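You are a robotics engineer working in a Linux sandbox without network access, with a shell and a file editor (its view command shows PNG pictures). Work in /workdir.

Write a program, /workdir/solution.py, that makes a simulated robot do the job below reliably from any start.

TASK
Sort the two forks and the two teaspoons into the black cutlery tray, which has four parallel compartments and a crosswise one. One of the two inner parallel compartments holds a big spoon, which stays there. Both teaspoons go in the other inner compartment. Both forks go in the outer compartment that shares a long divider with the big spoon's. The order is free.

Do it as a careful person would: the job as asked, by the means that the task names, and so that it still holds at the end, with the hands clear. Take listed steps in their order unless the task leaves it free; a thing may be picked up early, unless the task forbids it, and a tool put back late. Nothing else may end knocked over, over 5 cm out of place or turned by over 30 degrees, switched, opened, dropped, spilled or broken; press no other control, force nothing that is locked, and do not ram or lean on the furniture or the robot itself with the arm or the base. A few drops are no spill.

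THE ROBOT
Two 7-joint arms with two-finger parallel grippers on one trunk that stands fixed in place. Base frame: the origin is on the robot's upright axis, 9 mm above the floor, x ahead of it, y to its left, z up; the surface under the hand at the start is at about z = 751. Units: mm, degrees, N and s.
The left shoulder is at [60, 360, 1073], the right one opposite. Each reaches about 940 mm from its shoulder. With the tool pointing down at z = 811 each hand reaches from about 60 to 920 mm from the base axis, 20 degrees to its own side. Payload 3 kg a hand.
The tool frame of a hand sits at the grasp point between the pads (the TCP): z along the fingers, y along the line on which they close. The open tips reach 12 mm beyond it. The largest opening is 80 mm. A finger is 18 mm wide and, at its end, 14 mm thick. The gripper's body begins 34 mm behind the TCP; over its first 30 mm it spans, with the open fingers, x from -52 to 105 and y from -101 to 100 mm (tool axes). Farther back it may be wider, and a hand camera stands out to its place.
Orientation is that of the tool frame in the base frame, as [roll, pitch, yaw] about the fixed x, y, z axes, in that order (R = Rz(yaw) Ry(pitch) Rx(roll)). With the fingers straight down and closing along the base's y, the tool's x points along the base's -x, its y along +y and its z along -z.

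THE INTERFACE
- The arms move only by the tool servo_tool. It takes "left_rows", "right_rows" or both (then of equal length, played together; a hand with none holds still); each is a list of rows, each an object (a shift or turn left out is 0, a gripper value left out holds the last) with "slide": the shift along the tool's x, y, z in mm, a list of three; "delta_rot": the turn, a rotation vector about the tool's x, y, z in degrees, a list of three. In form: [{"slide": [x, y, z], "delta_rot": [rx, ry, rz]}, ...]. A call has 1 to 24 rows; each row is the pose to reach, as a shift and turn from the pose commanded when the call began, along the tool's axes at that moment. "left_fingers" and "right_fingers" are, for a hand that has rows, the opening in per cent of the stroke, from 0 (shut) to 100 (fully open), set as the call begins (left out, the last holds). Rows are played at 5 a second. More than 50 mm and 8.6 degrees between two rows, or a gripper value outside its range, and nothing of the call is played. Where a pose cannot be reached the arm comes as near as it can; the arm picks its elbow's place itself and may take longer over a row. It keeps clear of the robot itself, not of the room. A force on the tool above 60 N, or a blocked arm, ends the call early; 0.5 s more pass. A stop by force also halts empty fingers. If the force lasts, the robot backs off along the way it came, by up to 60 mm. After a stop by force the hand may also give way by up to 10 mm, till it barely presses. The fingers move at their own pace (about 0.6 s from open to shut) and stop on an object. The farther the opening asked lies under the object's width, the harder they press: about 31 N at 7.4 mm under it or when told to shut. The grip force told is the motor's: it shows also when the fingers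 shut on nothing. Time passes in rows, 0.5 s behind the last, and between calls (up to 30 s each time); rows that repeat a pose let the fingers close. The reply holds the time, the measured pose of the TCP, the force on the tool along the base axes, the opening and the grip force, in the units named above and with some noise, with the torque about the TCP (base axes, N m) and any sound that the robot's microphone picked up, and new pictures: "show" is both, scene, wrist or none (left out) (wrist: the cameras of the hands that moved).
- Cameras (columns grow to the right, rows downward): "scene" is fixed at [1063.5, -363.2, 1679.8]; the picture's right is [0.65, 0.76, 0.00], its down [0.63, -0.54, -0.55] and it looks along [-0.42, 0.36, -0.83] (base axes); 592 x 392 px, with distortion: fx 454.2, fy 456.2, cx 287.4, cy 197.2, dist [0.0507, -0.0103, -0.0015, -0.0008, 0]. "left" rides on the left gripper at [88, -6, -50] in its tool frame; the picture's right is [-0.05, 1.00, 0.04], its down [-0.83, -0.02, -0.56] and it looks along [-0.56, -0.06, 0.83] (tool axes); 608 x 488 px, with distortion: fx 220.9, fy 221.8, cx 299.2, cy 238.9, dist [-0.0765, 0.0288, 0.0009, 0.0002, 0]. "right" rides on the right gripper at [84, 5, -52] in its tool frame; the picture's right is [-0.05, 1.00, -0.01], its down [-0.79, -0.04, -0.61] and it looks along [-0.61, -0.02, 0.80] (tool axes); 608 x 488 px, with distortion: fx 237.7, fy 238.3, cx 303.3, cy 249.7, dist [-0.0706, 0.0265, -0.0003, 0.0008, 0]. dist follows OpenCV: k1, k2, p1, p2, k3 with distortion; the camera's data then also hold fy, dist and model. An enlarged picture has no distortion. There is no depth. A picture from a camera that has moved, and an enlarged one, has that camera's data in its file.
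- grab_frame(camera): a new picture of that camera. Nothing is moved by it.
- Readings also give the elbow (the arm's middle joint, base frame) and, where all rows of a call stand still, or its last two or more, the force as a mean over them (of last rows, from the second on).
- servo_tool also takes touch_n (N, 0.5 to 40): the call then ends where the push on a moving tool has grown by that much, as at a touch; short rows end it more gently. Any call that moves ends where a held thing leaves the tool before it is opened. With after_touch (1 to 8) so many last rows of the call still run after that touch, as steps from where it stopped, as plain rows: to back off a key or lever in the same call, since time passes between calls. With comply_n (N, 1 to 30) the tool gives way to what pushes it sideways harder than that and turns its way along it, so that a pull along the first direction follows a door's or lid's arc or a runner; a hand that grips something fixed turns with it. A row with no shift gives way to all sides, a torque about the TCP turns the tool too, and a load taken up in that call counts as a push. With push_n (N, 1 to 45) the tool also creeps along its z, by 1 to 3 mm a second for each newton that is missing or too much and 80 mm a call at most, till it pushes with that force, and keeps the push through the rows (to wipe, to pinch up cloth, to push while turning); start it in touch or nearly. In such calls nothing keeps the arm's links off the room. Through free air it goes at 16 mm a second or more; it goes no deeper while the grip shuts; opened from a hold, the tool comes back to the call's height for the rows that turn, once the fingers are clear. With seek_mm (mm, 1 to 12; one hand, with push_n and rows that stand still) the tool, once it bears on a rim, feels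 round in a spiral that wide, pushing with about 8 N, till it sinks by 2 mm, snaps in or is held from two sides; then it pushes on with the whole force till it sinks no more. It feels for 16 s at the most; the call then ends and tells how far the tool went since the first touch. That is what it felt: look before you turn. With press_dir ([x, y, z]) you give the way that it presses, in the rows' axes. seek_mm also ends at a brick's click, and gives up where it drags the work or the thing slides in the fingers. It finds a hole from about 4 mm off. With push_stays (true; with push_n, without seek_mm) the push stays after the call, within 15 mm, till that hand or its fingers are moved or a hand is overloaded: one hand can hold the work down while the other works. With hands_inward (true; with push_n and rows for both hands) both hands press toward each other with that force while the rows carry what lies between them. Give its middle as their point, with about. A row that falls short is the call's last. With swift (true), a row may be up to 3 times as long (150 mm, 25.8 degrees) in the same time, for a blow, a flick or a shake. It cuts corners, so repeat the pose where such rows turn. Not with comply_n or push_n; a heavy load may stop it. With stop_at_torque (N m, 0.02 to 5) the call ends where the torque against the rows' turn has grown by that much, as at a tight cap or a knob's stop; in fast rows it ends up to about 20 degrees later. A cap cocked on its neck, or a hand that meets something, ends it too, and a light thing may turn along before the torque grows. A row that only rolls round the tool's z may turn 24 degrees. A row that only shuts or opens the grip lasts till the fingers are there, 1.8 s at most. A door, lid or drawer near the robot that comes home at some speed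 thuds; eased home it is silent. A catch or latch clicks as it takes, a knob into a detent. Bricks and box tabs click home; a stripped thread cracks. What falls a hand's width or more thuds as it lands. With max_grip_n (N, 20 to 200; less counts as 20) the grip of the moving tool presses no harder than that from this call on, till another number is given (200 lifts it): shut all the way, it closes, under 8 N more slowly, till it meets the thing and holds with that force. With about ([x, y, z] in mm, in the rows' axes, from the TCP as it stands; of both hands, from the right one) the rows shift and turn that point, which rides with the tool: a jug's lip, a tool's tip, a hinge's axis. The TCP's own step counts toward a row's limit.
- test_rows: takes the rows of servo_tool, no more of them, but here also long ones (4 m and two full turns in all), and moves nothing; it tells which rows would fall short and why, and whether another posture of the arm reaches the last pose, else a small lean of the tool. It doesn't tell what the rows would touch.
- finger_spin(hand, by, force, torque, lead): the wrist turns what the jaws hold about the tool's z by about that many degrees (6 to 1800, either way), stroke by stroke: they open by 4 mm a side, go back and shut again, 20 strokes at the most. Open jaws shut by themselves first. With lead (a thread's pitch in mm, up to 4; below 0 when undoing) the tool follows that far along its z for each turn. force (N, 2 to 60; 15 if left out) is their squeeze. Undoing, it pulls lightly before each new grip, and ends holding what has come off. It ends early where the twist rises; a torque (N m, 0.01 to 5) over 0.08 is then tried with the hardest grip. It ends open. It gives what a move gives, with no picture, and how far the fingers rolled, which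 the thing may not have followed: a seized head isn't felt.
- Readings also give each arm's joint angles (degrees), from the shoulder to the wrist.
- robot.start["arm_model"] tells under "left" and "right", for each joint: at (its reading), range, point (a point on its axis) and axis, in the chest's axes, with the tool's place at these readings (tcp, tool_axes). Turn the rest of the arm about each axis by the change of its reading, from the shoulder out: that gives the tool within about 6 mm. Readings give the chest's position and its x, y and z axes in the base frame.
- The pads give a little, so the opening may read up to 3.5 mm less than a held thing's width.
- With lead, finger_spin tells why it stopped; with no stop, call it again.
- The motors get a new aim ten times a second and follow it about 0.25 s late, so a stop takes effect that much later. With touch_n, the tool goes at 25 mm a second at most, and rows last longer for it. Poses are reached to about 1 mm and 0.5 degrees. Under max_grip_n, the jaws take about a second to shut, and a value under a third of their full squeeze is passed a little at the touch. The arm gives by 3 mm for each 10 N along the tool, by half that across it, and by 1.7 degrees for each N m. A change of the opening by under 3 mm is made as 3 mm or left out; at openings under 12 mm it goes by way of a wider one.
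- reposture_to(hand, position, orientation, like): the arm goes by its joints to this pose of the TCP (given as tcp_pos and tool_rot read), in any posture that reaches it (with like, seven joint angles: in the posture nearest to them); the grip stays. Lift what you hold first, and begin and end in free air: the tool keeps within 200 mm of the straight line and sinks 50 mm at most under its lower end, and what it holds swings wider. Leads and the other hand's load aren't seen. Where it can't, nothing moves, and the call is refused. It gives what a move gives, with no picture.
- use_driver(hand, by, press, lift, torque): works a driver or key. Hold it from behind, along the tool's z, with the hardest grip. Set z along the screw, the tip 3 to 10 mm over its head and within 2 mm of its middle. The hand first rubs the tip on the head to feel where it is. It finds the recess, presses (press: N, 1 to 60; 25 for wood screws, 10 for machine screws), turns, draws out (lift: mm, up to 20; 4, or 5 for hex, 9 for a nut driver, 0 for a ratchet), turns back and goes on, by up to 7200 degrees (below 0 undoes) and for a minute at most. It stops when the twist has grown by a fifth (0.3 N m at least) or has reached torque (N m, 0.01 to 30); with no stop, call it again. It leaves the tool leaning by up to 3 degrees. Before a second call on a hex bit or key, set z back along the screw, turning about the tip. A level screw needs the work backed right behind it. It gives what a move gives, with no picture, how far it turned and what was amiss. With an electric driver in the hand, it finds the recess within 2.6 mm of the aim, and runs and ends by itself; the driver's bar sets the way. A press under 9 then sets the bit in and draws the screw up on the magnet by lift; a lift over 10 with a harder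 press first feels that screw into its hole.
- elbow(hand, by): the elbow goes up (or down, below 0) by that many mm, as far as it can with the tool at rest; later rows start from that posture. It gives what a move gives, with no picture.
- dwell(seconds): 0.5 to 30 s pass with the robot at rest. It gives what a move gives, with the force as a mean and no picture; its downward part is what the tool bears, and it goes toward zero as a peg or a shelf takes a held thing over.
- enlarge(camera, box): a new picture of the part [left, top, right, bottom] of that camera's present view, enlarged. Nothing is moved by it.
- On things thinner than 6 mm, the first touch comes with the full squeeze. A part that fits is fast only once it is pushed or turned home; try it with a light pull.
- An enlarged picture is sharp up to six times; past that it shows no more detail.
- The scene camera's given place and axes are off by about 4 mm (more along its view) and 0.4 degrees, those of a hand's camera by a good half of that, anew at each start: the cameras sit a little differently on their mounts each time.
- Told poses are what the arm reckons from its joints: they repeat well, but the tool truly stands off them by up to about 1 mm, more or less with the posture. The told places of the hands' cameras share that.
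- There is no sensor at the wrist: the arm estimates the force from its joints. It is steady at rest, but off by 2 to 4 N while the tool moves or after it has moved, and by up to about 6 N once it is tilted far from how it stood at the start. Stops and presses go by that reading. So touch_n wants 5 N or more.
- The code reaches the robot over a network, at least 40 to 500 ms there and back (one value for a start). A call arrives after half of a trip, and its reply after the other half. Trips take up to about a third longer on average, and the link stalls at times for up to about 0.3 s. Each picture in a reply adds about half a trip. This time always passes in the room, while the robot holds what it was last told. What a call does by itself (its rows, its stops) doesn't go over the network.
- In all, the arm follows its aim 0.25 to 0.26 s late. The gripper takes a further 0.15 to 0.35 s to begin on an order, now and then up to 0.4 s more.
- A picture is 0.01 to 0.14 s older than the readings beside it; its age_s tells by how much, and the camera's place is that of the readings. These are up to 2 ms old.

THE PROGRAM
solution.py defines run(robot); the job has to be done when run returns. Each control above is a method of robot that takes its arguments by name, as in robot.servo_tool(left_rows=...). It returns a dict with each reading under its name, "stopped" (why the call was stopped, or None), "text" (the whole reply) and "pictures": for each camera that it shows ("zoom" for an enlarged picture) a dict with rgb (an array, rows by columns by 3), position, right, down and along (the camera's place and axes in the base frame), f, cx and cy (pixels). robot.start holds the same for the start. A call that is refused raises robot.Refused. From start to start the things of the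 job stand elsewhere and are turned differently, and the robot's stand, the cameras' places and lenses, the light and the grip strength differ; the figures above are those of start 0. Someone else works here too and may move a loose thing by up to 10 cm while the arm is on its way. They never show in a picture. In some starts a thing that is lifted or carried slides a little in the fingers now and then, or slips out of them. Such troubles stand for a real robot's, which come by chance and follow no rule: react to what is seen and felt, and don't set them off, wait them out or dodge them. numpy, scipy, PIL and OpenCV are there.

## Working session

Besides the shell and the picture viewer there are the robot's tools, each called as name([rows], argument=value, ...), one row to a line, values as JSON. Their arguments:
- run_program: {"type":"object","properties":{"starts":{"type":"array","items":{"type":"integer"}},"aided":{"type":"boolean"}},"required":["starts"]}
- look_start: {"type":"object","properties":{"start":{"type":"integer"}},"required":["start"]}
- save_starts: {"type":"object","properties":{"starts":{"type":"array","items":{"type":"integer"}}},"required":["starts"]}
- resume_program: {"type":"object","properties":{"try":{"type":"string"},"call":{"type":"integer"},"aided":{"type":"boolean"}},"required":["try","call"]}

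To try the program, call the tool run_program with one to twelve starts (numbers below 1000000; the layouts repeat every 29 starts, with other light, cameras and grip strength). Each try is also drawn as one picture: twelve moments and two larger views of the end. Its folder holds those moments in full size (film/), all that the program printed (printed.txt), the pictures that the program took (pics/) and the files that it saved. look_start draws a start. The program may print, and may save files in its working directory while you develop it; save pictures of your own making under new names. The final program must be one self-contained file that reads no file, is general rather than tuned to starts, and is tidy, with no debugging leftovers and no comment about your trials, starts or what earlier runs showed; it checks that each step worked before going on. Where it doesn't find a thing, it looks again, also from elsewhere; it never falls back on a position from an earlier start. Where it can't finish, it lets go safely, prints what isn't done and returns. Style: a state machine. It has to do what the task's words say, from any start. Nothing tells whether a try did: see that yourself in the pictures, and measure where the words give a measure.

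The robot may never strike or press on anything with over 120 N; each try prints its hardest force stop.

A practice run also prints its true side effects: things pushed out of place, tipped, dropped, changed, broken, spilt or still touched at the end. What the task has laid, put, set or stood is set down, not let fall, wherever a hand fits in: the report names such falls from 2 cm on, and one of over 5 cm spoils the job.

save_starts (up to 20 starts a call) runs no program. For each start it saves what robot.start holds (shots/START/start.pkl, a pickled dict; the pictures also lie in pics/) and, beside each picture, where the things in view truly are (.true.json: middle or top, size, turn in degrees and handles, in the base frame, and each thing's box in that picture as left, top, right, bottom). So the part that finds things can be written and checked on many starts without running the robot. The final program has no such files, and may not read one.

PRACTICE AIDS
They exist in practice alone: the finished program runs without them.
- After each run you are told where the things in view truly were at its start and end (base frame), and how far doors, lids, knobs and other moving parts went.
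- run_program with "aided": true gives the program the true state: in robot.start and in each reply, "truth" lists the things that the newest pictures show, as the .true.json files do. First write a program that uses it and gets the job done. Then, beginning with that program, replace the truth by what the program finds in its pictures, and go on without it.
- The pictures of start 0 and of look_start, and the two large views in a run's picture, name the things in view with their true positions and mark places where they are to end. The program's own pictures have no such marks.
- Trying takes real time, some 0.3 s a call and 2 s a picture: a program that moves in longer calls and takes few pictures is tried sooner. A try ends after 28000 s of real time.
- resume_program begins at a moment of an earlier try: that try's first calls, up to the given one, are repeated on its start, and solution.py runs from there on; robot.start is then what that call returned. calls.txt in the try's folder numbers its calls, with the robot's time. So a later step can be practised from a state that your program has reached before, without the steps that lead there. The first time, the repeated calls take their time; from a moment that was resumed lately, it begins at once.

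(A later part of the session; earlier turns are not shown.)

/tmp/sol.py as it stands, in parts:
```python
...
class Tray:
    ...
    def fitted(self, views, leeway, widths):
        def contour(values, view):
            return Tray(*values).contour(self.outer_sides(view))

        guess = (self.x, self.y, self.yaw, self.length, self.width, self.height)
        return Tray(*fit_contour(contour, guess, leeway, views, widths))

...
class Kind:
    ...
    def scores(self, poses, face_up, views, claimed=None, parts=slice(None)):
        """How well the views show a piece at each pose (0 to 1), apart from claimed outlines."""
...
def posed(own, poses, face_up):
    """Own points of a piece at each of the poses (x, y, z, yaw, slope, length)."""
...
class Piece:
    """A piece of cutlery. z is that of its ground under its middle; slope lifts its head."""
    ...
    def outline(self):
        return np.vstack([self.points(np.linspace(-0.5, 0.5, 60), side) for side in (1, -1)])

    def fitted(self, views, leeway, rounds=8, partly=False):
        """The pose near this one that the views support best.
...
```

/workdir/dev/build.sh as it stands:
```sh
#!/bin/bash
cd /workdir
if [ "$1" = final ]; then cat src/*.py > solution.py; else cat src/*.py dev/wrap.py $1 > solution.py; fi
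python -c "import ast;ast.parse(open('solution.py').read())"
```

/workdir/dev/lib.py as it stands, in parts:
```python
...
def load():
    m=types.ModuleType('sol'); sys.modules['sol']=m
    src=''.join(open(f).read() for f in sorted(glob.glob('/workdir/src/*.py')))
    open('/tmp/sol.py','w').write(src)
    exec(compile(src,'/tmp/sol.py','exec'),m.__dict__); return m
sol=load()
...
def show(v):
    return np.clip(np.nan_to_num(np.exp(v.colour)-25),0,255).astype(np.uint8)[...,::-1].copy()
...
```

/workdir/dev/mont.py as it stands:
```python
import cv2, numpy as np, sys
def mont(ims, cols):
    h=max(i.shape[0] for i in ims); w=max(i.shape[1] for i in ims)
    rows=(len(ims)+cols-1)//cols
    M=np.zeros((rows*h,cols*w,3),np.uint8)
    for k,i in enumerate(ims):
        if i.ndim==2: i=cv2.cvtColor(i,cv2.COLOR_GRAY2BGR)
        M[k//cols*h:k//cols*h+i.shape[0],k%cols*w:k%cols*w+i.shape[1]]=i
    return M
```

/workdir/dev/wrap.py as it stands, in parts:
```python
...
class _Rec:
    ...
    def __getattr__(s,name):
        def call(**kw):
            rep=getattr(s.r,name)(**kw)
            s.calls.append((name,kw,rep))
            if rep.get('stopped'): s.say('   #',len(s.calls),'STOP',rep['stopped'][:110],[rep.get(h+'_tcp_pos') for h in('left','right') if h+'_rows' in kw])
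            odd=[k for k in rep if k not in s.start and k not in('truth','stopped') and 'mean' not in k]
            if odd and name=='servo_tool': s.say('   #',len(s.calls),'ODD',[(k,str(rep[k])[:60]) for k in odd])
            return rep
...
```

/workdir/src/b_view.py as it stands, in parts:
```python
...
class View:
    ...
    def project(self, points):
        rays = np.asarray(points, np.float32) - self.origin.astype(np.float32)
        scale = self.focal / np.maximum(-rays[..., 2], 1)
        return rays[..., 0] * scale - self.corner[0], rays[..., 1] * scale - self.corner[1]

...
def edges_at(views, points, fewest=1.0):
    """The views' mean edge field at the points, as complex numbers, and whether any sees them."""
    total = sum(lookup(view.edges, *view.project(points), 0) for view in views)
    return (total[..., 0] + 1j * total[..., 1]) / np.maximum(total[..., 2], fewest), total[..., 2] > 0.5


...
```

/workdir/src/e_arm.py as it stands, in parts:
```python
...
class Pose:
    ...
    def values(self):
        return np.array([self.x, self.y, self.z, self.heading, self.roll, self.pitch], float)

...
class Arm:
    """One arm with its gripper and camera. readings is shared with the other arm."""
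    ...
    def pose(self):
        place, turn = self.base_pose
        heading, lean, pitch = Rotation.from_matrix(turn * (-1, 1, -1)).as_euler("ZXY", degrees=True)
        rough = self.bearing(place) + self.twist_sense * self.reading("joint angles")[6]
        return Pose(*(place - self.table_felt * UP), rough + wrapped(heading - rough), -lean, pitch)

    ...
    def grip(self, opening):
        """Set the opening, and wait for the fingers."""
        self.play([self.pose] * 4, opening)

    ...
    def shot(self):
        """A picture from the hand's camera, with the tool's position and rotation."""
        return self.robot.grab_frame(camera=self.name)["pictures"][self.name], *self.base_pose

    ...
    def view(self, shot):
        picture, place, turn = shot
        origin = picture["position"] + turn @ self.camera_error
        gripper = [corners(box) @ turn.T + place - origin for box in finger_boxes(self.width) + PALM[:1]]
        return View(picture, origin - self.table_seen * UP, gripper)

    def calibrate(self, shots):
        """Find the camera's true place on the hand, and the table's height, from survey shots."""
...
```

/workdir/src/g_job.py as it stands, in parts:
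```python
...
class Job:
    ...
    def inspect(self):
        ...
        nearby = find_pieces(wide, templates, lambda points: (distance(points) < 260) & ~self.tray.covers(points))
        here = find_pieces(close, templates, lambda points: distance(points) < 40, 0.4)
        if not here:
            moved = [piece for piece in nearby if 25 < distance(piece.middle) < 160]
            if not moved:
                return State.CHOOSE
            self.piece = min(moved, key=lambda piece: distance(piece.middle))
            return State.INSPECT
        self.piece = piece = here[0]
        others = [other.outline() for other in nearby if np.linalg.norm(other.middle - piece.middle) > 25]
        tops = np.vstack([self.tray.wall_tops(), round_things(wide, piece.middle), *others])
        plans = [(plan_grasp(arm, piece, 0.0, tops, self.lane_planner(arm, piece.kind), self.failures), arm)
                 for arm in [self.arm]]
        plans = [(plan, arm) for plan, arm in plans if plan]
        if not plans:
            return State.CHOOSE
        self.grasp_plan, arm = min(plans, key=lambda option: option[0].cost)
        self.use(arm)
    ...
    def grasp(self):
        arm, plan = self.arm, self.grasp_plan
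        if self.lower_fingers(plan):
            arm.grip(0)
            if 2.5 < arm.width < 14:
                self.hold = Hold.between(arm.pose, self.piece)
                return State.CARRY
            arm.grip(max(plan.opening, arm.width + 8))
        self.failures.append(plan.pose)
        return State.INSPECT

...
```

```bash
cd /workdir; cut -c1-250 runs/007_start0/trace.txt; ls -la runs/007_start0
```

```text
   # 1 ODD [("right joints allow a turn about the tool's z of", '[100.0, -260.0]')]
   # 3 ODD [("right joints allow a turn about the tool's z of", '[100.0, -220.0]')]
   # 5 ODD [("right joints allow a turn about the tool's z of", '[120.0, -220.0]')]
   # 7 ODD [("right joints allow a turn about the tool's z of", '[130.0, -190.0]')]
   # 9 ODD [("left joints allow a turn about the tool's z of", '[260.0, -100.0]')]
   # 11 ODD [("left joints allow a turn about the tool's z of", '[220.0, -100.0]')]
   # 13 ODD [("left joints allow a turn about the tool's z of", '[220.0, -120.0]')]
   # 15 ODD [("left joints allow a turn about the tool's z of", '[190.0, -130.0]')]
   found tea(592,-409,-1 a138 s1 L143 q0.49) for(701,214,1 a-174 s1 L186 q0.44) for(729,487,1 a-14 s-0 L183 q0.40) for(971,-395,2 a-100 s-1 L185 q0.36) tea(721,-263,0 a-176 s1 L139 q0.35) tea(261,15,0 a86 s3 L135 q0.33) 6.6s
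0 SURVEY r [(750.3, [-2.6, 2.9, -0.3]), (750.6, [0.3, 0.4, -2.1])] tray 679.8 -52.8 358.3 370.7 309.2 52.5 (8.4s)
   # 17 ODD [("right joints allow a turn about the tool's z of", '[130.0, -220.0]')]
   # 20 ODD [("right joints allow a turn about the tool's z of", '[120.0, -220.0]')]
   found big(645,-16,5 a-2 s4 L188 q0.57) 2.2s
16 CHECK_TRAY r  tray 680.4 -53.2 358.5 373.7 309.9 52.0 (2.9s)
22 CHOOSE r  (0.0s)
   # 23 ODD [("right joints allow a turn about the tool's z of", '[120.0, -220.0]')]
   # 26 ODD [("right joints allow a turn about the tool's z of", '[120.0, -210.0]')]
   found tea(595,-411,-2 a139 s0 L136 q0.51) for(388,-402,1 a71 s2 L181 q0.37) 1.6s
   found tea(593,-408,0 a139 s1 L141 q0.58) 0.2s
22 INSPECT r tea(593,-408,0 a139 s1 L141 q0.58) c1.4 [592 -407 14 -41 0 1] o24 True (2.7s)
   # 29 ODD [("right joints allow a turn about the tool's z of", '[120.0, -280.0]')]
28 APPROACH r  (0.1s)
   # 31 ODD [("right joints allow a turn about the tool's z of", '[120.0, -290.0]')]
   # 32 STOP stopped in row 9 (right hand): the force on the tool changed by as much as was asked; the commanded pose now l [[591.7, -407.2, 764.0]]
   # 32 ODD [("right joints allow a turn about the tool's z of", '[120.0, -290.0]'), ('stopped in row 9 (right hand)', 'the force on the tool changed by as much as was asked; the c')]
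   # 33 ODD [("right joints allow a turn about the tool's z of", '[120.0, -290.0]')]
   # 34 ODD [("right joints allow a turn about the tool's z of", '[120.0, -290.0]')]
   # 35 ODD [("right joints allow a turn about the tool's z of", '[120.0, -290.0]')]
30 GRASP r w23.9 felt-seen 0.7 (0.0s)
   # 36 ODD [("right joints allow a turn about the tool's z of", '[120.0, -280.0]')]
   # 37 ODD [("right joints allow a turn about the tool's z of", '[120.0, -200.0]')]
   # 40 ODD [("right joints allow a turn about the tool's z of", '[120.0, -220.0]')]
   found tea(647,-371,-1 a139 s-1 L136 q0.38) for(388,-404,2 a72 s-1 L191 q0.37) 1.5s
   found  0.1s
35 INSPECT r  (1.7s)
   # 43 ODD [("right joints allow a turn about the tool's z of", '[130.0, -210.0]')]
   # 46 ODD [("right joints allow a turn about the tool's z of", '[120.0, -240.0]')]
   found tea(720,-269,5 a-178 s5 L149 q0.44) tea(654,-370,-0 a143 s0 L146 q0.43) 1.3s
   found tea(652,-369,-6 a142 s6 L141 q0.54) 0.2s
42 INSPECT r tea(652,-369,-6 a142 s6 L141 q0.54) c6.0 [652 -369 14 -38 0 -0] o24 True (2.9s)
   # 49 ODD [("right joints allow a turn about the tool's z of", '[120.0, -280.0]')]
48 APPROACH r  (0.1s)
   # 51 ODD [("right joints allow a turn about the tool's z of", '[120.0, -280.0]')]
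   # 52 STOP stopped in row 10 (right hand): the force on the tool changed by as much as was asked; the commanded pose now  [[651.8, -368.9, 763.8]]
   # 52 ODD [("right joints allow a turn about the tool's z of", '[120.0, -280.0]'), ('stopped in row 10 (right hand)', 'the force on the tool changed by as much as was asked; the c')]
   # 53 ODD [("right joints allow a turn about the tool's z of", '[120.0, -280.0]')]
   # 54 ODD [("right joints allow a turn about the tool's z of", '[120.0, -280.0]')]
50 GRASP r w5.7 felt-seen 0.6 (0.0s)
   # 55 ODD [("right joints allow a turn about the tool's z of", '[120.0, -280.0]')]
   # 56 ODD [("right joints allow a turn about the tool's z of", '[260.0, -130.0]')]
   # 57 ODD [("right joints allow a turn about the tool's z of", '[300.0, -80.0]')]
54 CARRY r hold 3,20,-6,1 c0.1 [645 -89 24 178 0 -6] low19 w5.5 (0.1s)
57 AIM r  tray 680.4 -53.2 358.5 373.7 309.9 52.0 sup 0.72 680.4 -52.4 358.8 373.7 309.9 52.2 (0.0s)
   # 59 ODD [("right joints allow a turn about the tool's z of", '[300.0, -80.0]')]
   # 60 ODD [("right joints allow a turn about the tool's z of", '[300.0, -80.0]')]
   # 61 ODD [("right joints allow a turn about the tool's z of", '[300.0, -80.0]')]
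   # 62 ODD [("right joints allow a turn about the tool's z of", '[300.0, -80.0]')]
58 SET_DOWN r  (0.0s)
   # 63 ODD [("right joints allow a turn about the tool's z of", '[130.0, -220.0]')]
   # 64 ODD [("right joints allow a turn about the tool's z of", '[130.0, -220.0]')]
   # 67 ODD [("right joints allow a turn about the tool's z of", '[120.0, -230.0]')]
   found tea(649,-88,5 a-1 s-1 L140 q0.59) big(645,-16,5 a-2 s3 L187 q0.58) 2.3s
62 CHECK_TRAY r  tray 680.3 -53.2 358.5 373.3 309.4 52.2 (3.0s)
69 CHOOSE r  (0.0s)
   # 70 ODD [("right joints allow a turn about the tool's z of", '[130.0, -240.0]')]
   # 73 ODD [("right joints allow a turn about the tool's z of", '[120.0, -220.0]')]
   found tea(873,-205,1 a90 s-1 L136 q0.38) for(971,-387,3 a-101 s0 L201 q0.37) 1.0s
   found  0.2s
69 INSPECT r  (1.4s)
75 CHOOSE r  (0.0s)
   # 76 ODD [("right joints allow a turn about the tool's z of", '[130.0, -220.0]')]
   # 79 ODD [("right joints allow a turn about the tool's z of", '[120.0, -230.0]')]
   found tea(724,-265,0 a-174 s0 L130 q0.50) for(896,-173,0 a-95 s-1 L197 q0.40) 1.2s
   found tea(723,-264,-2 a-174 s-1 L130 q0.53) 0.2s
75 INSPECT r tea(723,-264,-2 a-174 s-1 L130 q0.53) c6.0 [722 -265 16 6 -4 -1] o24 False (3.4s)
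   # 82 ODD [("right joints allow a turn about the tool's z of", '[150.0, -240.0]')]
81 APPROACH r  (0.1s)
   # 84 ODD [("right joints allow a turn about the tool's z of", '[150.0, -240.0]')]
   # 85 ODD [("right joints allow a turn about the tool's z of", '[150.0, -240.0]')]
   # 86 ODD [("right joints allow a turn about the tool's z of", '[150.0, -240.0]')]
83 GRASP r w5.5 felt-seen 0.6 (0.0s)
   # 87 ODD [("right joints allow a turn about the tool's z of", '[150.0, -240.0]')]
   # 88 ODD [("right joints allow a turn about the tool's z of", '[290.0, -100.0]')]
   # 89 ODD [("right joints allow a turn about the tool's z of", '[300.0, -90.0]')]
86 CARRY r hold 1,19,-0,1 c0.0 [645 -89 23 178 0 0] low17 w5.5 (0.1s)
89 AIM r  tray 680.3 -53.2 358.5 373.3 309.4 52.2 sup 0.51 680.3 -52.7 359.5 373.3 309.4 50.6 (0.1s)
   # 91 ODD [("right joints allow a turn about the tool's z of", '[300.0, -90.0]')]
   # 92 STOP stopped in row 14 (right hand): the force on the tool changed by as much as was asked; the commanded pose now  [[645.0, -87.5, 779.3]]
   # 92 ODD [("right joints allow a turn about the tool's z of", '[300.0, -90.0]'), ('stopped in row 14 (right hand)', 'the force on the tool changed by as much as was asked; the c')]
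   # 93 ODD [("right joints allow a turn about the tool's z of", '[300.0, -90.0]')]
   # 94 ODD [("right joints allow a turn about the tool's z of", '[300.0, -90.0]')]
90 SET_DOWN r  (0.0s)
   # 95 ODD [("right joints allow a turn about the tool's z of", '[130.0, -220.0]')]
   # 96 ODD [("right joints allow a turn about the tool's z of", '[130.0, -220.0]')]
   # 99 ODD [("right joints allow a turn about the tool's z of", '[120.0, -230.0]')]
   found tea(649,-86,5 a2 s1 L143 q0.59) big(645,-16,5 a-2 s4 L188 q0.57) 3.3s
94 CHECK_TRAY r  tray 680.4 -53.4 358.5 374.2 310.3 51.5 (4.2s)
101 CHOOSE r  (0.0s)
   # 102 ODD [("right joints allow a turn about the tool's z of", '[130.0, -190.0]')]
   # 103 ODD [("left joints allow a turn about the tool's z of", '[220.0, -130.0]')]
   # 106 ODD [("left joints allow a turn about the tool's z of", '[230.0, -120.0]')]
   found tea(909,54,3 a92 s-1 L130 q0.48) for(702,213,2 a-174 s1 L182 q0.47) 1.4s
   found for(702,214,1 a-174 s1 L180 q0.55) 0.3s
101 INSPECT l for(702,214,1 a-174 s1 L180 q0.55) c2.7 [700 213 14 6 0 1] o24 True (2.8s)
   # 109 ODD [("left joints allow a turn about the tool's z of", '[260.0, -130.0]')]
108 APPROACH l  (0.1s)
   # 111 ODD [("left joints allow a turn about the tool's z of", '[260.0, -130.0]')]
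   # 112 STOP stopped in row 9 (left hand): the force on the tool changed by as much as was asked; the commanded pose now li [[700.6, 213.5, 764.0]]
   # 112 ODD [("left joints allow a turn about the tool's z of", '[260.0, -130.0]'), ('stopped in row 9 (left hand)', 'the force on the tool changed by as much as was asked; the c')]
   # 113 ODD [("left joints allow a turn about the tool's z of", '[260.0, -130.0]')]
   # 114 ODD [("left joints allow a turn about the tool's z of", '[260.0, -130.0]')]
110 GRASP l w5.7 felt-seen 0.3 (0.0s)
   # 115 STOP stopped in row 5 (left hand): the held thing left the tool; the commanded pose is now the measured one [[700.0, 213.5, 826.1]]
   # 115 ODD [("left joints allow a turn about the tool's z of", '[260.0, -130.0]'), ('stopped in row 5 (left hand)', 'the held thing left the tool; the commanded pose is now the ')]
114 CARRY l hold 2,12,-0,1 c1.3 [649 58 16 -182 0 0] low20 w0.0 (0.0s)
115 LOST l  (0.0s)
   # 116 ODD [("left joints allow a turn about the tool's z of", '[260.0, -130.0]')]
   # 117 ODD [("left joints allow a turn about the tool's z of", '[230.0, -120.0]')]
   # 120 ODD [("left joints allow a turn about the tool's z of", '[220.0, -130.0]')]
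   found tea(910,53,3 a92 s-1 L130 q0.49) for(708,218,1 a-170 s1 L179 q0.47) for(497,281,1 a-88 s1 L196 q0.37) 1.5s
   found for(707,218,0 a-170 s0 L179 q0.55) 0.4s
115 INSPECT l for(707,218,0 a-170 s0 L179 q0.55) c2.7 [705 218 14 10 0 0] o24 True (2.8s)
   # 123 ODD [("left joints allow a turn about the tool's z of", '[260.0, -120.0]')]
122 APPROACH l  (0.1s)
   # 125 ODD [("left joints allow a turn about the tool's z of", '[260.0, -120.0]')]
   # 126 STOP stopped in row 10 (left hand): the force on the tool changed by as much as was asked; the commanded pose now l [[705.3, 217.7, 763.6]]
   # 126 ODD [("left joints allow a turn about the tool's z of", '[260.0, -120.0]'), ('stopped in row 10 (left hand)', 'the force on the tool changed by as much as was asked; the c')]
   # 127 ODD [("left joints allow a turn about the tool's z of", '[260.0, -120.0]')]
   # 128 ODD [("left joints allow a turn about the tool's z of", '[260.0, -120.0]')]
124 GRASP l w5.7 felt-seen 0.1 (0.0s)
   # 129 ODD [("left joints allow a turn about the tool's z of", '[260.0, -120.0]')]
   # 130 ODD [("left joints allow a turn about the tool's z of", '[110.0, -280.0]')]
   # 131 ODD [("left joints allow a turn about the tool's z of", '[80.0, -300.0]')]
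128 CARRY l hold 2,13,-0,1 c1.0 [649 58 17 -182 0 0] low20 w5.7 (0.1s)
131 AIM l  tray 680.4 -53.4 358.5 374.2 310.3 51.5 sup 0.78 680.4 -52.5 358.1 374.2 310.3 51.5 (0.1s)
   # 133 ODD [("left joints allow a turn about the tool's z of", '[80.0, -300.0]')]
   # 134 ODD [("left joints allow a turn about the tool's z of", '[90.0, -300.0]')]
   # 135 ODD [("left joints allow a turn about the tool's z of", '[90.0, -300.0]')]
   # 136 ODD [("left joints allow a turn about the tool's z of", '[80.0, -300.0]')]
132 SET_DOWN l  (0.0s)
   # 137 ODD [("left joints allow a turn about the tool's z of", '[220.0, -120.0]')]
   # 138 ODD [("left joints allow a turn about the tool's z of", '[220.0, -120.0]')]
   # 141 ODD [("left joints allow a turn about the tool's z of", '[220.0, -120.0]')]
   found for(647,57,4 a-2 s-1 L182 q0.77) big(646,-16,3 a-1 s-0 L193 q0.64) tea(652,-81,6 a-5 s3 L141 q0.59) 2.8s
136 CHECK_TRAY l  tray 682.6 -53.4 358.2 374.5 310.5 51.3 (3.7s)
143 CHOOSE l  (0.0s)
   # 144 ODD [("left joints allow a turn about the tool's z of", '[230.0, -120.0]')]
   # 147 ODD [("left joints allow a turn about the tool's z of", '[220.0, -130.0]')]
   found for(733,486,0 a-14 s-1 L181 q0.48) for(544,296,2 a-102 s-2 L186 q0.36) 1.5s
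   found for(730,487,-0 a-14 s-1 L177 q0.58) 0.3s
143 INSPECT l for(730,487,-0 a-14 s-1 L177 q0.58) c2.4 [731 486 14 -14 0 1] o24 True (2.6s)
   # 150 ODD [("left joints allow a turn about the tool's z of", '[210.0, -170.0]')]
149 APPROACH l  (0.1s)
   # 152 ODD [("left joints allow a turn about the tool's z of", '[210.0, -170.0]')]
   # 153 STOP stopped in row 12 (left hand): the force on the tool changed by as much as was asked; the commanded pose now l [[732.2, 486.3, 763.7]]
   # 153 ODD [("left joints allow a turn about the tool's z of", '[210.0, -170.0]'), ('stopped in row 12 (left hand)', 'the force on the tool changed by as much as was asked; the c')]
   # 154 ODD [("left joints allow a turn about the tool's z of", '[210.0, -170.0]')]
   # 155 ODD [("left joints allow a turn about the tool's z of", '[210.0, -170.0]')]
151 GRASP l w5.7 felt-seen 0.1 (0.0s)
   # 156 ODD [("left joints allow a turn about the tool's z of", '[210.0, -170.0]')]
   # 157 ODD [("left joints allow a turn about the tool's z of", '[260.0, -120.0]')]
155 CARRY l hold 1,14,0,-1 c0.4 [652 58 18 -2 0 0] low19 w5.7 (0.1s)
157 AIM l  tray 682.6 -53.4 358.2 374.5 310.5 51.3 sup 0.78 682.6 -52.7 358.1 374.5 310.5 51.9 (0.1s)
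   # 159 ODD [("left joints allow a turn about the tool's z of", '[270.0, -120.0]')]
   # 160 STOP stopped in row 9 (left hand): the force on the tool changed by as much as was asked; the commanded pose now li [[652.3, 57.0, 780.1]]
   # 160 ODD [("left joints allow a turn about the tool's z of", '[270.0, -120.0]'), ('stopped in row 9 (left hand)', 'the force on the tool changed by as much as was asked; the c')]
   # 161 ODD [("left joints allow a turn about the tool's z of", '[270.0, -120.0]')]
   # 162 ODD [("left joints allow a turn about the tool's z of", '[260.0, -120.0]')]
158 SET_DOWN l  (0.0s)
   # 163 ODD [("left joints allow a turn about the tool's z of", '[220.0, -130.0]')]
   # 166 ODD [("left joints allow a turn about the tool's z of", '[220.0, -120.0]')]
   found for(648,57,8 a-1 s-1 L184 q0.76) big(646,-16,2 a-2 s1 L193 q0.67) tea(650,-86,6 a1 s1 L142 q0.60) 3.0s
162 CHECK_TRAY l  tray 682.4 -53.3 358.2 374.0 310.2 51.7 (4.0s)
168 CHOOSE l  (0.0s)
   # 169 ODD [("left joints allow a turn about the tool's z of", '[190.0, -130.0]')]
168 FINISH l  (0.0s)
total 65460
drwxr-xr-x  4 agent agent     4096 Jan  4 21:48 .
drwxr-xr-x 17 agent agent     4096 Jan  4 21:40 ..
-rw-r--r--  1 agent agent     3645 Jan  1  1970 calls.txt
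drwxr-xr-x  2 agent agent     4096 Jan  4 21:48 film
-rw-r--r--  1 agent agent  1558615 Jan  1  1970 film.png
-rw-r--r--  1 agent agent 65359888 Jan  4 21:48 log.pkl
drwxr-xr-x  2 agent agent     4096 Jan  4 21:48 pics
-rw-r--r--  1 agent agent       53 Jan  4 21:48 printed.txt
-rw-r--r--  1 agent agent    63113 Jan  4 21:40 solution.py
-rw-r--r--  1 agent agent    14462 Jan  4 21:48 trace.txt
```

View /workdir/runs/007_start0/film.png

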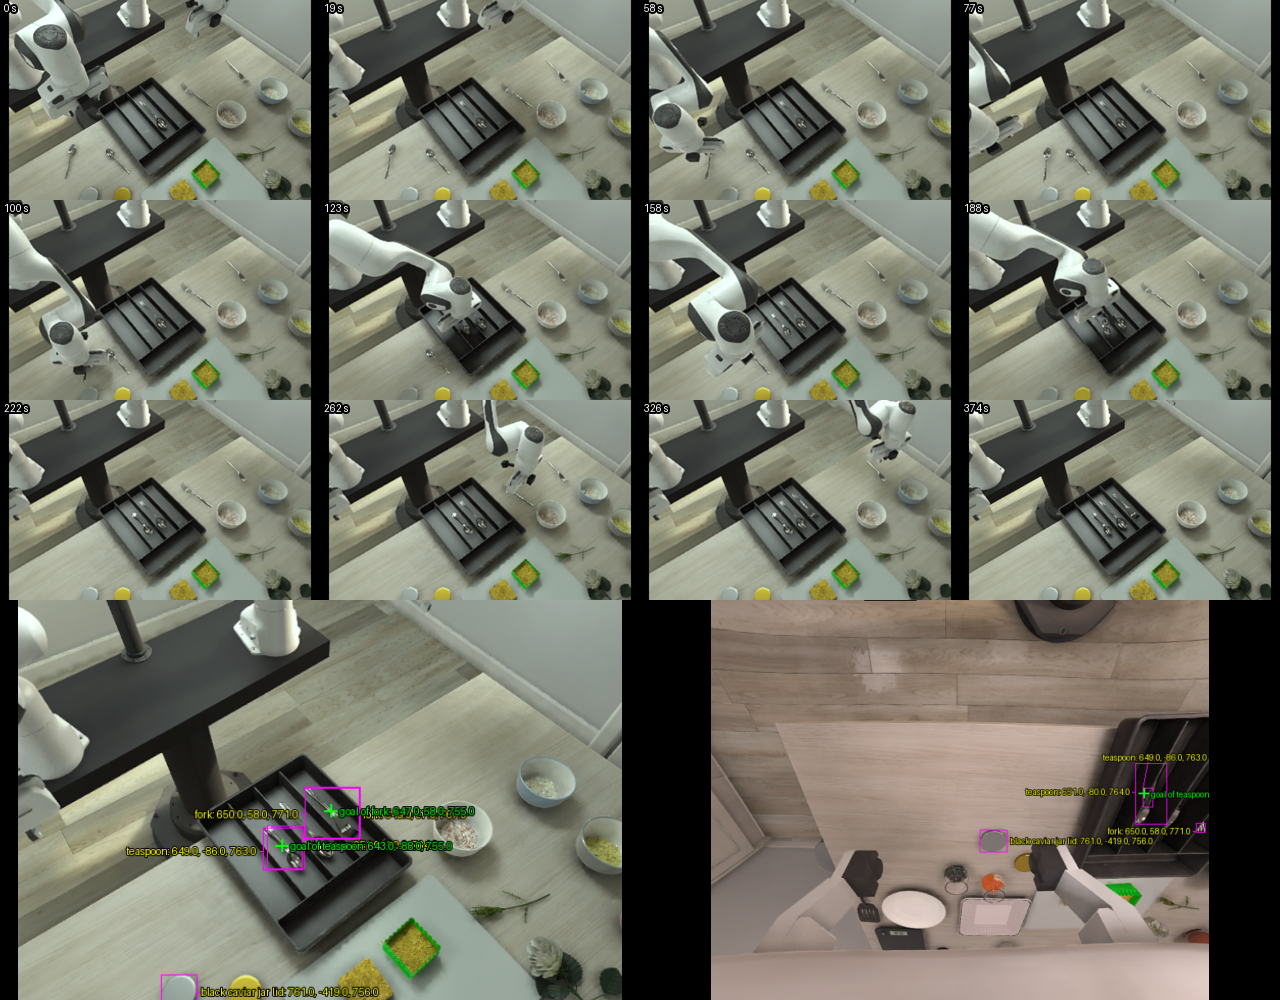

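```bash
cd /workdir; python - <<'E'
s=open('dev/wrap.py').read()
s=s.replace("and 'mean' not in k]","and 'mean' not in k and 'joints allow' not in k and not k.startswith('stopped')]")
s=s.replace("rep['stopped'][:110]","rep['stopped'].split(': ',1)[-1][:40].replace('the force on the tool changed by as much','touch')")
open('dev/wrap.py','w').write(s)
E
cat >> dev/lib.py <<'E'
import os
def runlog(name):
    d=sorted(glob.glob(f'/workdir/runs/{name}'))[-1]
    return pickle.load(open(d+'/log.pkl','rb'))
def pics(L):
    "index (1-based call), state, hand, kind, picture, readings, truth"
    rd=dict(L['start']); out=[]
    for i,(n,kw,rep) in enumerate(L['calls']):
        if n in('grab_frame','enlarge'):
            st=[m for k,m in L['marks'] if k<=i][-1]
            out.append(dict(i=i+1,state=st,hand=kw['camera'],zoom=n=='enlarge',pic=list(rep['pictures'].values())[0],rd=dict(rd),truth=rep.get('truth')))
        else: rd.update(rep)
    return out
E
cd dev; python - <<'E'
from lib import *
L=runlog('007_start0'); P=pics(L)
for i,(n,kw,rep) in enumerate(L['calls'][20:45],21):
    print(i,n,[t['centre'] for t in rep.get('truth') or [] if t['name']=='teaspoon'])
ims=[p['pic']['rgb'][...,::-1] for p in P if p['i'] in(25,30,45,48,78,81)]
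cv2.imwrite('../view/a.png',mont(ims,3))
E
```

```text
21 grab_frame [[719.0, -264.0, 758.0], [592.0, -408.0, 758.0]]
22 enlarge [[719.0, -264.0, 758.0], [592.0, -408.0, 758.0]]
23 servo_tool [[719.0, -264.0, 758.0], [592.0, -408.0, 758.0]]
24 grab_frame [[719.0, -264.0, 758.0], [592.0, -408.0, 758.0]]
25 enlarge [[719.0, -264.0, 758.0], [592.0, -408.0, 758.0]]
26 servo_tool [[719.0, -264.0, 758.0], [592.0, -408.0, 758.0]]
27 grab_frame [[719.0, -264.0, 758.0], [592.0, -408.0, 758.0]]
28 enlarge [[719.0, -264.0, 758.0], [592.0, -408.0, 758.0]]
29 servo_tool [[719.0, -264.0, 758.0], [592.0, -408.0, 758.0]]
30 grab_frame [[719.0, -264.0, 758.0], [592.0, -408.0, 758.0]]
31 servo_tool [[719.0, -264.0, 758.0], [648.0, -366.0, 758.0]]
32 servo_tool [[719.0, -264.0, 758.0], [648.0, -366.0, 758.0]]
33 servo_tool [[719.0, -264.0, 758.0], [648.0, -366.0, 758.0]]
34 servo_tool [[719.0, -264.0, 758.0], [648.0, -366.0, 758.0]]
35 servo_tool [[719.0, -264.0, 758.0], [648.0, -366.0, 758.0]]
36 servo_tool [[719.0, -264.0, 758.0], [648.0, -366.0, 758.0]]
37 servo_tool [[719.0, -264.0, 758.0], [648.0, -366.0, 758.0]]
38 grab_frame [[719.0, -264.0, 758.0], [648.0, -366.0, 758.0]]
39 enlarge [[719.0, -264.0, 758.0], [648.0, -366.0, 758.0]]
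40 servo_tool [[719.0, -264.0, 758.0], [648.0, -366.0, 758.0]]
41 grab_frame [[719.0, -264.0, 758.0], [648.0, -366.0, 758.0]]
42 enlarge [[719.0, -264.0, 758.0], [648.0, -366.0, 758.0]]
43 servo_tool [[719.0, -264.0, 758.0], [648.0, -366.0, 758.0]]
44 grab_frame [[719.0, -264.0, 758.0], [648.0, -366.0, 758.0]]
45 enlarge [[719.0, -264.0, 758.0], [648.0, -366.0, 758.0]]
```

View /workdir/view/a.png

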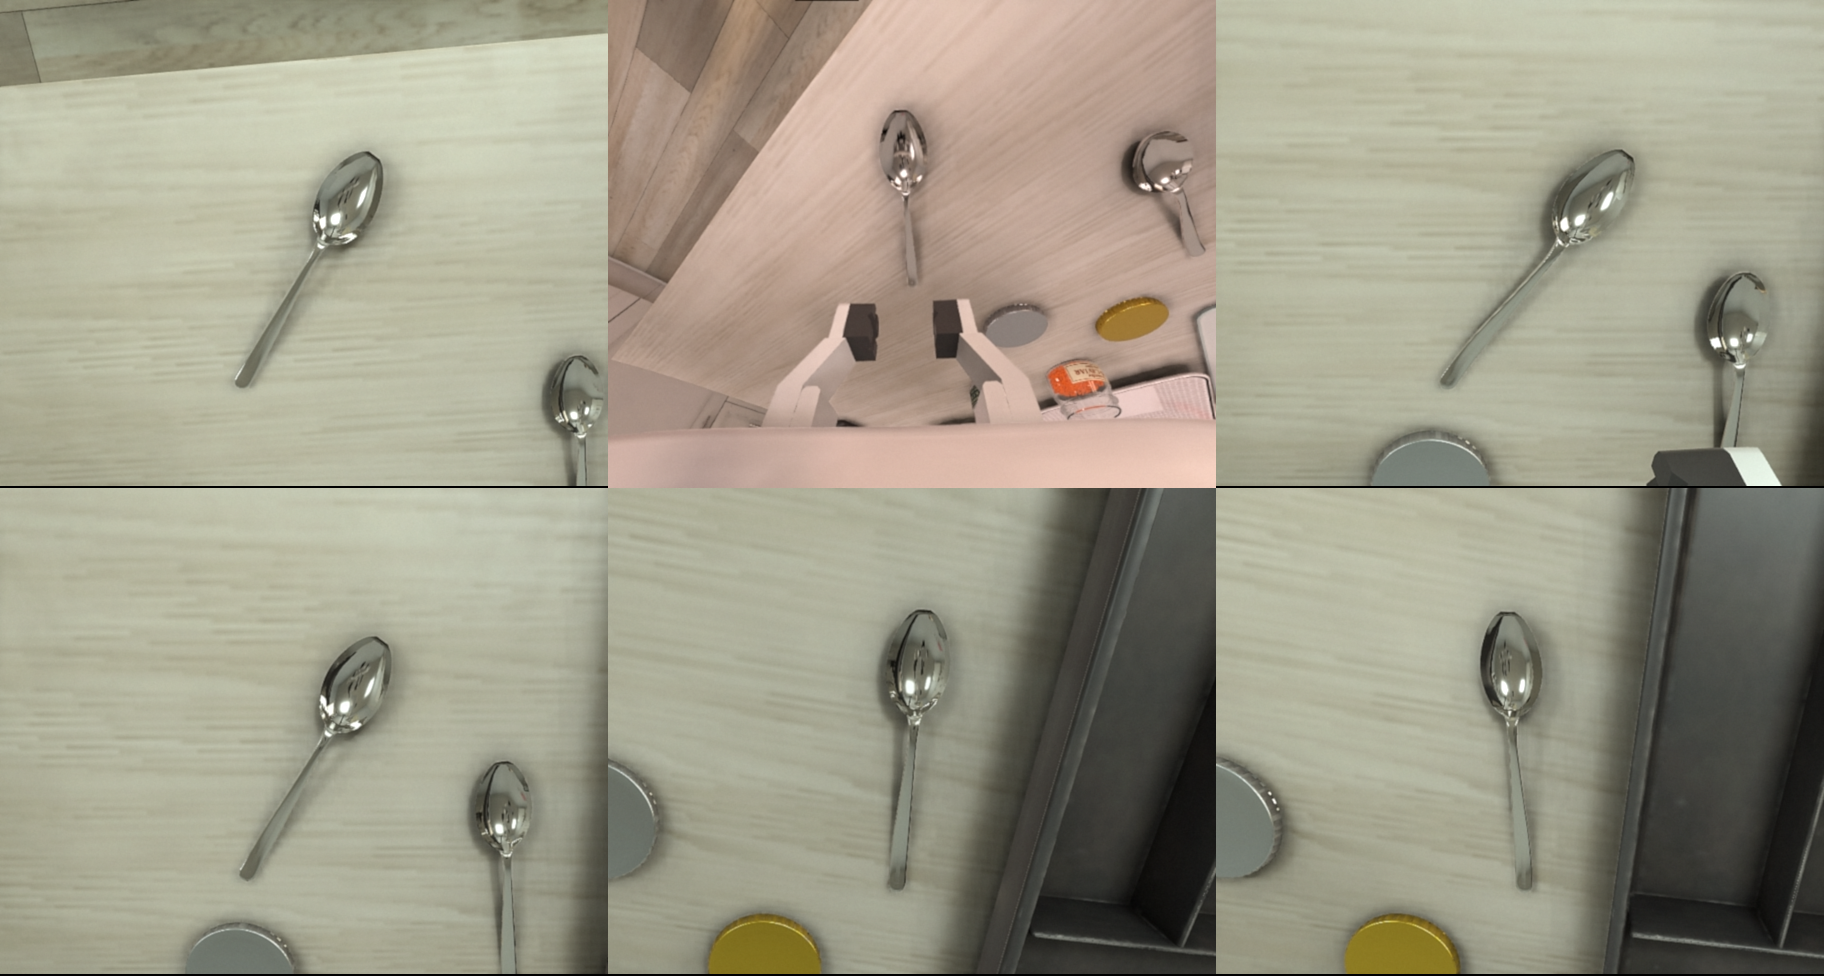

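```bash
cd /workdir; cat >> dev/lib.py <<'E'
class Fake:
    class Refused(Exception): pass
    def __init__(s,L): s.start=L['start']
def arms(L):
    "calibrated arms for a run log"
    A={}; P=pics(L)
    for h in('right','left'):
        a=A[h]=sol.Arm(Fake(L),h,dict(L['start'])); sh=[]
        for p in [p for p in P if p['hand']==h][:4]:
            a.readings=p['rd']; sh.append((p['pic'],*a.base_pose))
        a.calibrate(sh)
    return A
def viewof(A,p):
    a=A[p['hand']]; a.readings=p['rd']; return a.view((p['pic'],*a.base_pose))
E
cd dev; python - <<'E'
from lib import *
L=runlog('007_start0'); P={p['i']:p for p in pics(L)}; A=arms(L)
ims=[]
for ii,pose,kind in(((25,28),(592,-408,0,138,0,140),sol.TEASPOON),((78,81),(719,-264,0,-176,0,140),sol.TEASPOON),((105,108),(700,214,0,-174,0,183),sol.FORK)):
    V=[viewof(A,P[i]) for i in ii]
    t=sol.Piece(kind,*pose); f=t.fitted(V,(2,1,1,1,1,2))
    print(kind.scores(t.pose[None],True,V),f.pose,f.score)
    pts=sol.posed(kind.probes,[f.pose],True); fld,seen=sol.edges_at(V,pts); sup=(fld*np.conj(kind.directions*np.exp(2j*np.radians(f.yaw)))).real
    print(sup@kind.groups/kind.groups.sum(0))
    for v in V:
        c,r=map(int,v.project(t.middle)); R=125
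        def crop(im): return cv2.resize(cv2.getRectSubPix(im,(2*R,2*R),(c-.5,r-.5)),None,fx=2.4,fy=2.4,interpolation=cv2.INTER_CUBIC)
        im=crop(show(v))
        for x,y in zip(*v.project(f.outline())): cv2.circle(im,(int((x-c+R+.5)*2.4*16-8),int((y-r+R+.5)*2.4*16-8)),12,(0,0,255),-1,cv2.LINE_AA,4)
        ims.append(im)
cv2.imwrite('../view/a.png',mont(ims[0::2]+ims[1::2],3))
E
```

```text
[0.55] [ 592.47 -408.06    0.04  138.49    0.87  140.64] 0.5767690539360046
[[ 0.67  0.6   0.37  0.64 -0.03 -0.06 -0.02]]
[0.48] [ 719.29 -263.43    0.04 -176.04    1.27  139.27] 0.5258409380912781
[[ 0.58  0.7   0.3   0.53 -0.05 -0.1  -0.01]]
[0.49] [ 702.09  213.64    0.95 -173.62    0.99  180.6 ] 0.5426648259162903
[[ 0.63  0.6   0.38  0.52 -0.13 -0.08 -0.07]]
```

View /workdir/view/a.png

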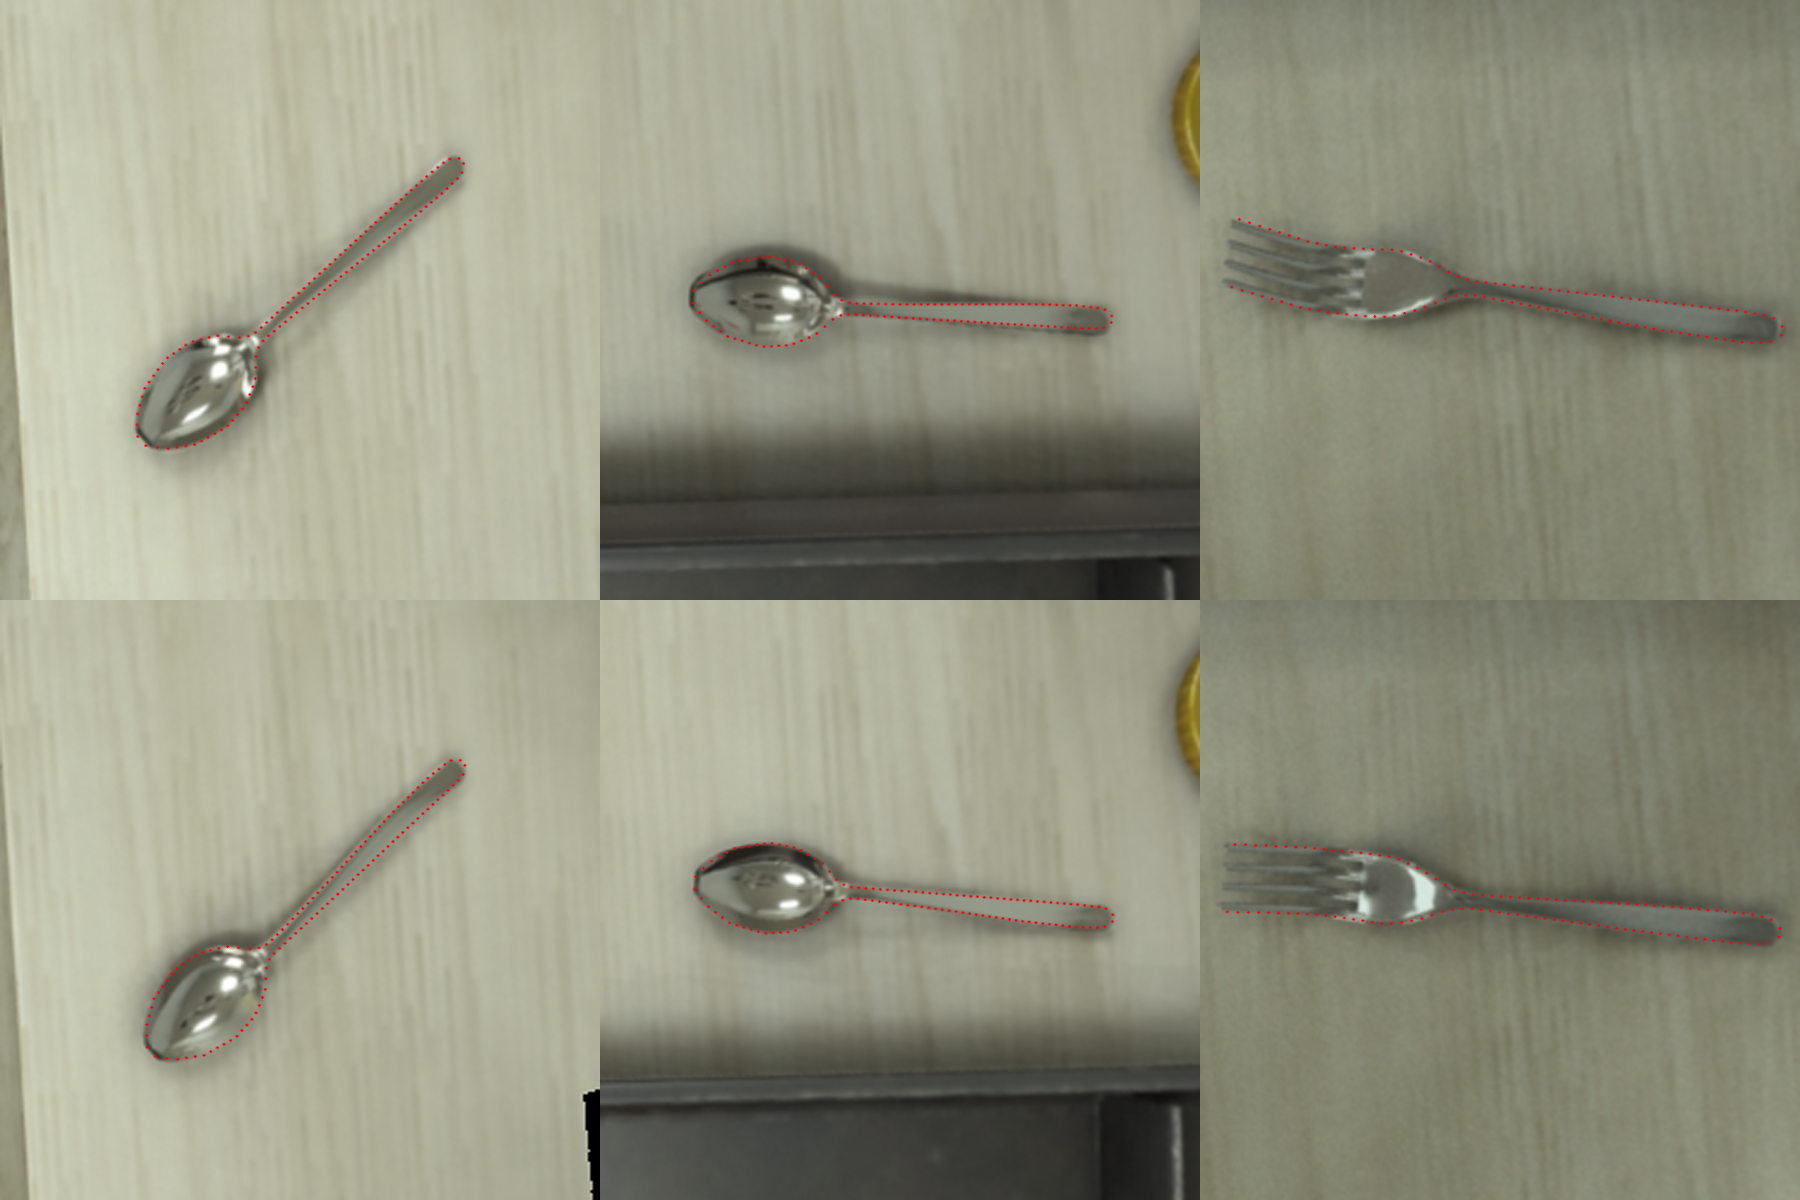

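```bash
cd /workdir; python - <<'E'
s=open('src/g_job.py').read()
s=s.replace("        self.piece = piece = here[0]\n","        self.piece = piece = replace(here[0], z=0, slope=0).fitted(close, (4, 1, 0.5, 1, 0, 6))\n")
s=s.replace("""            arm.grip(0)
""","""            arm.grip(0)
            arm.shot()
""")
open('src/g_job.py','w').write(s)
E
dev/build.sh
```

```text
(no output)
```

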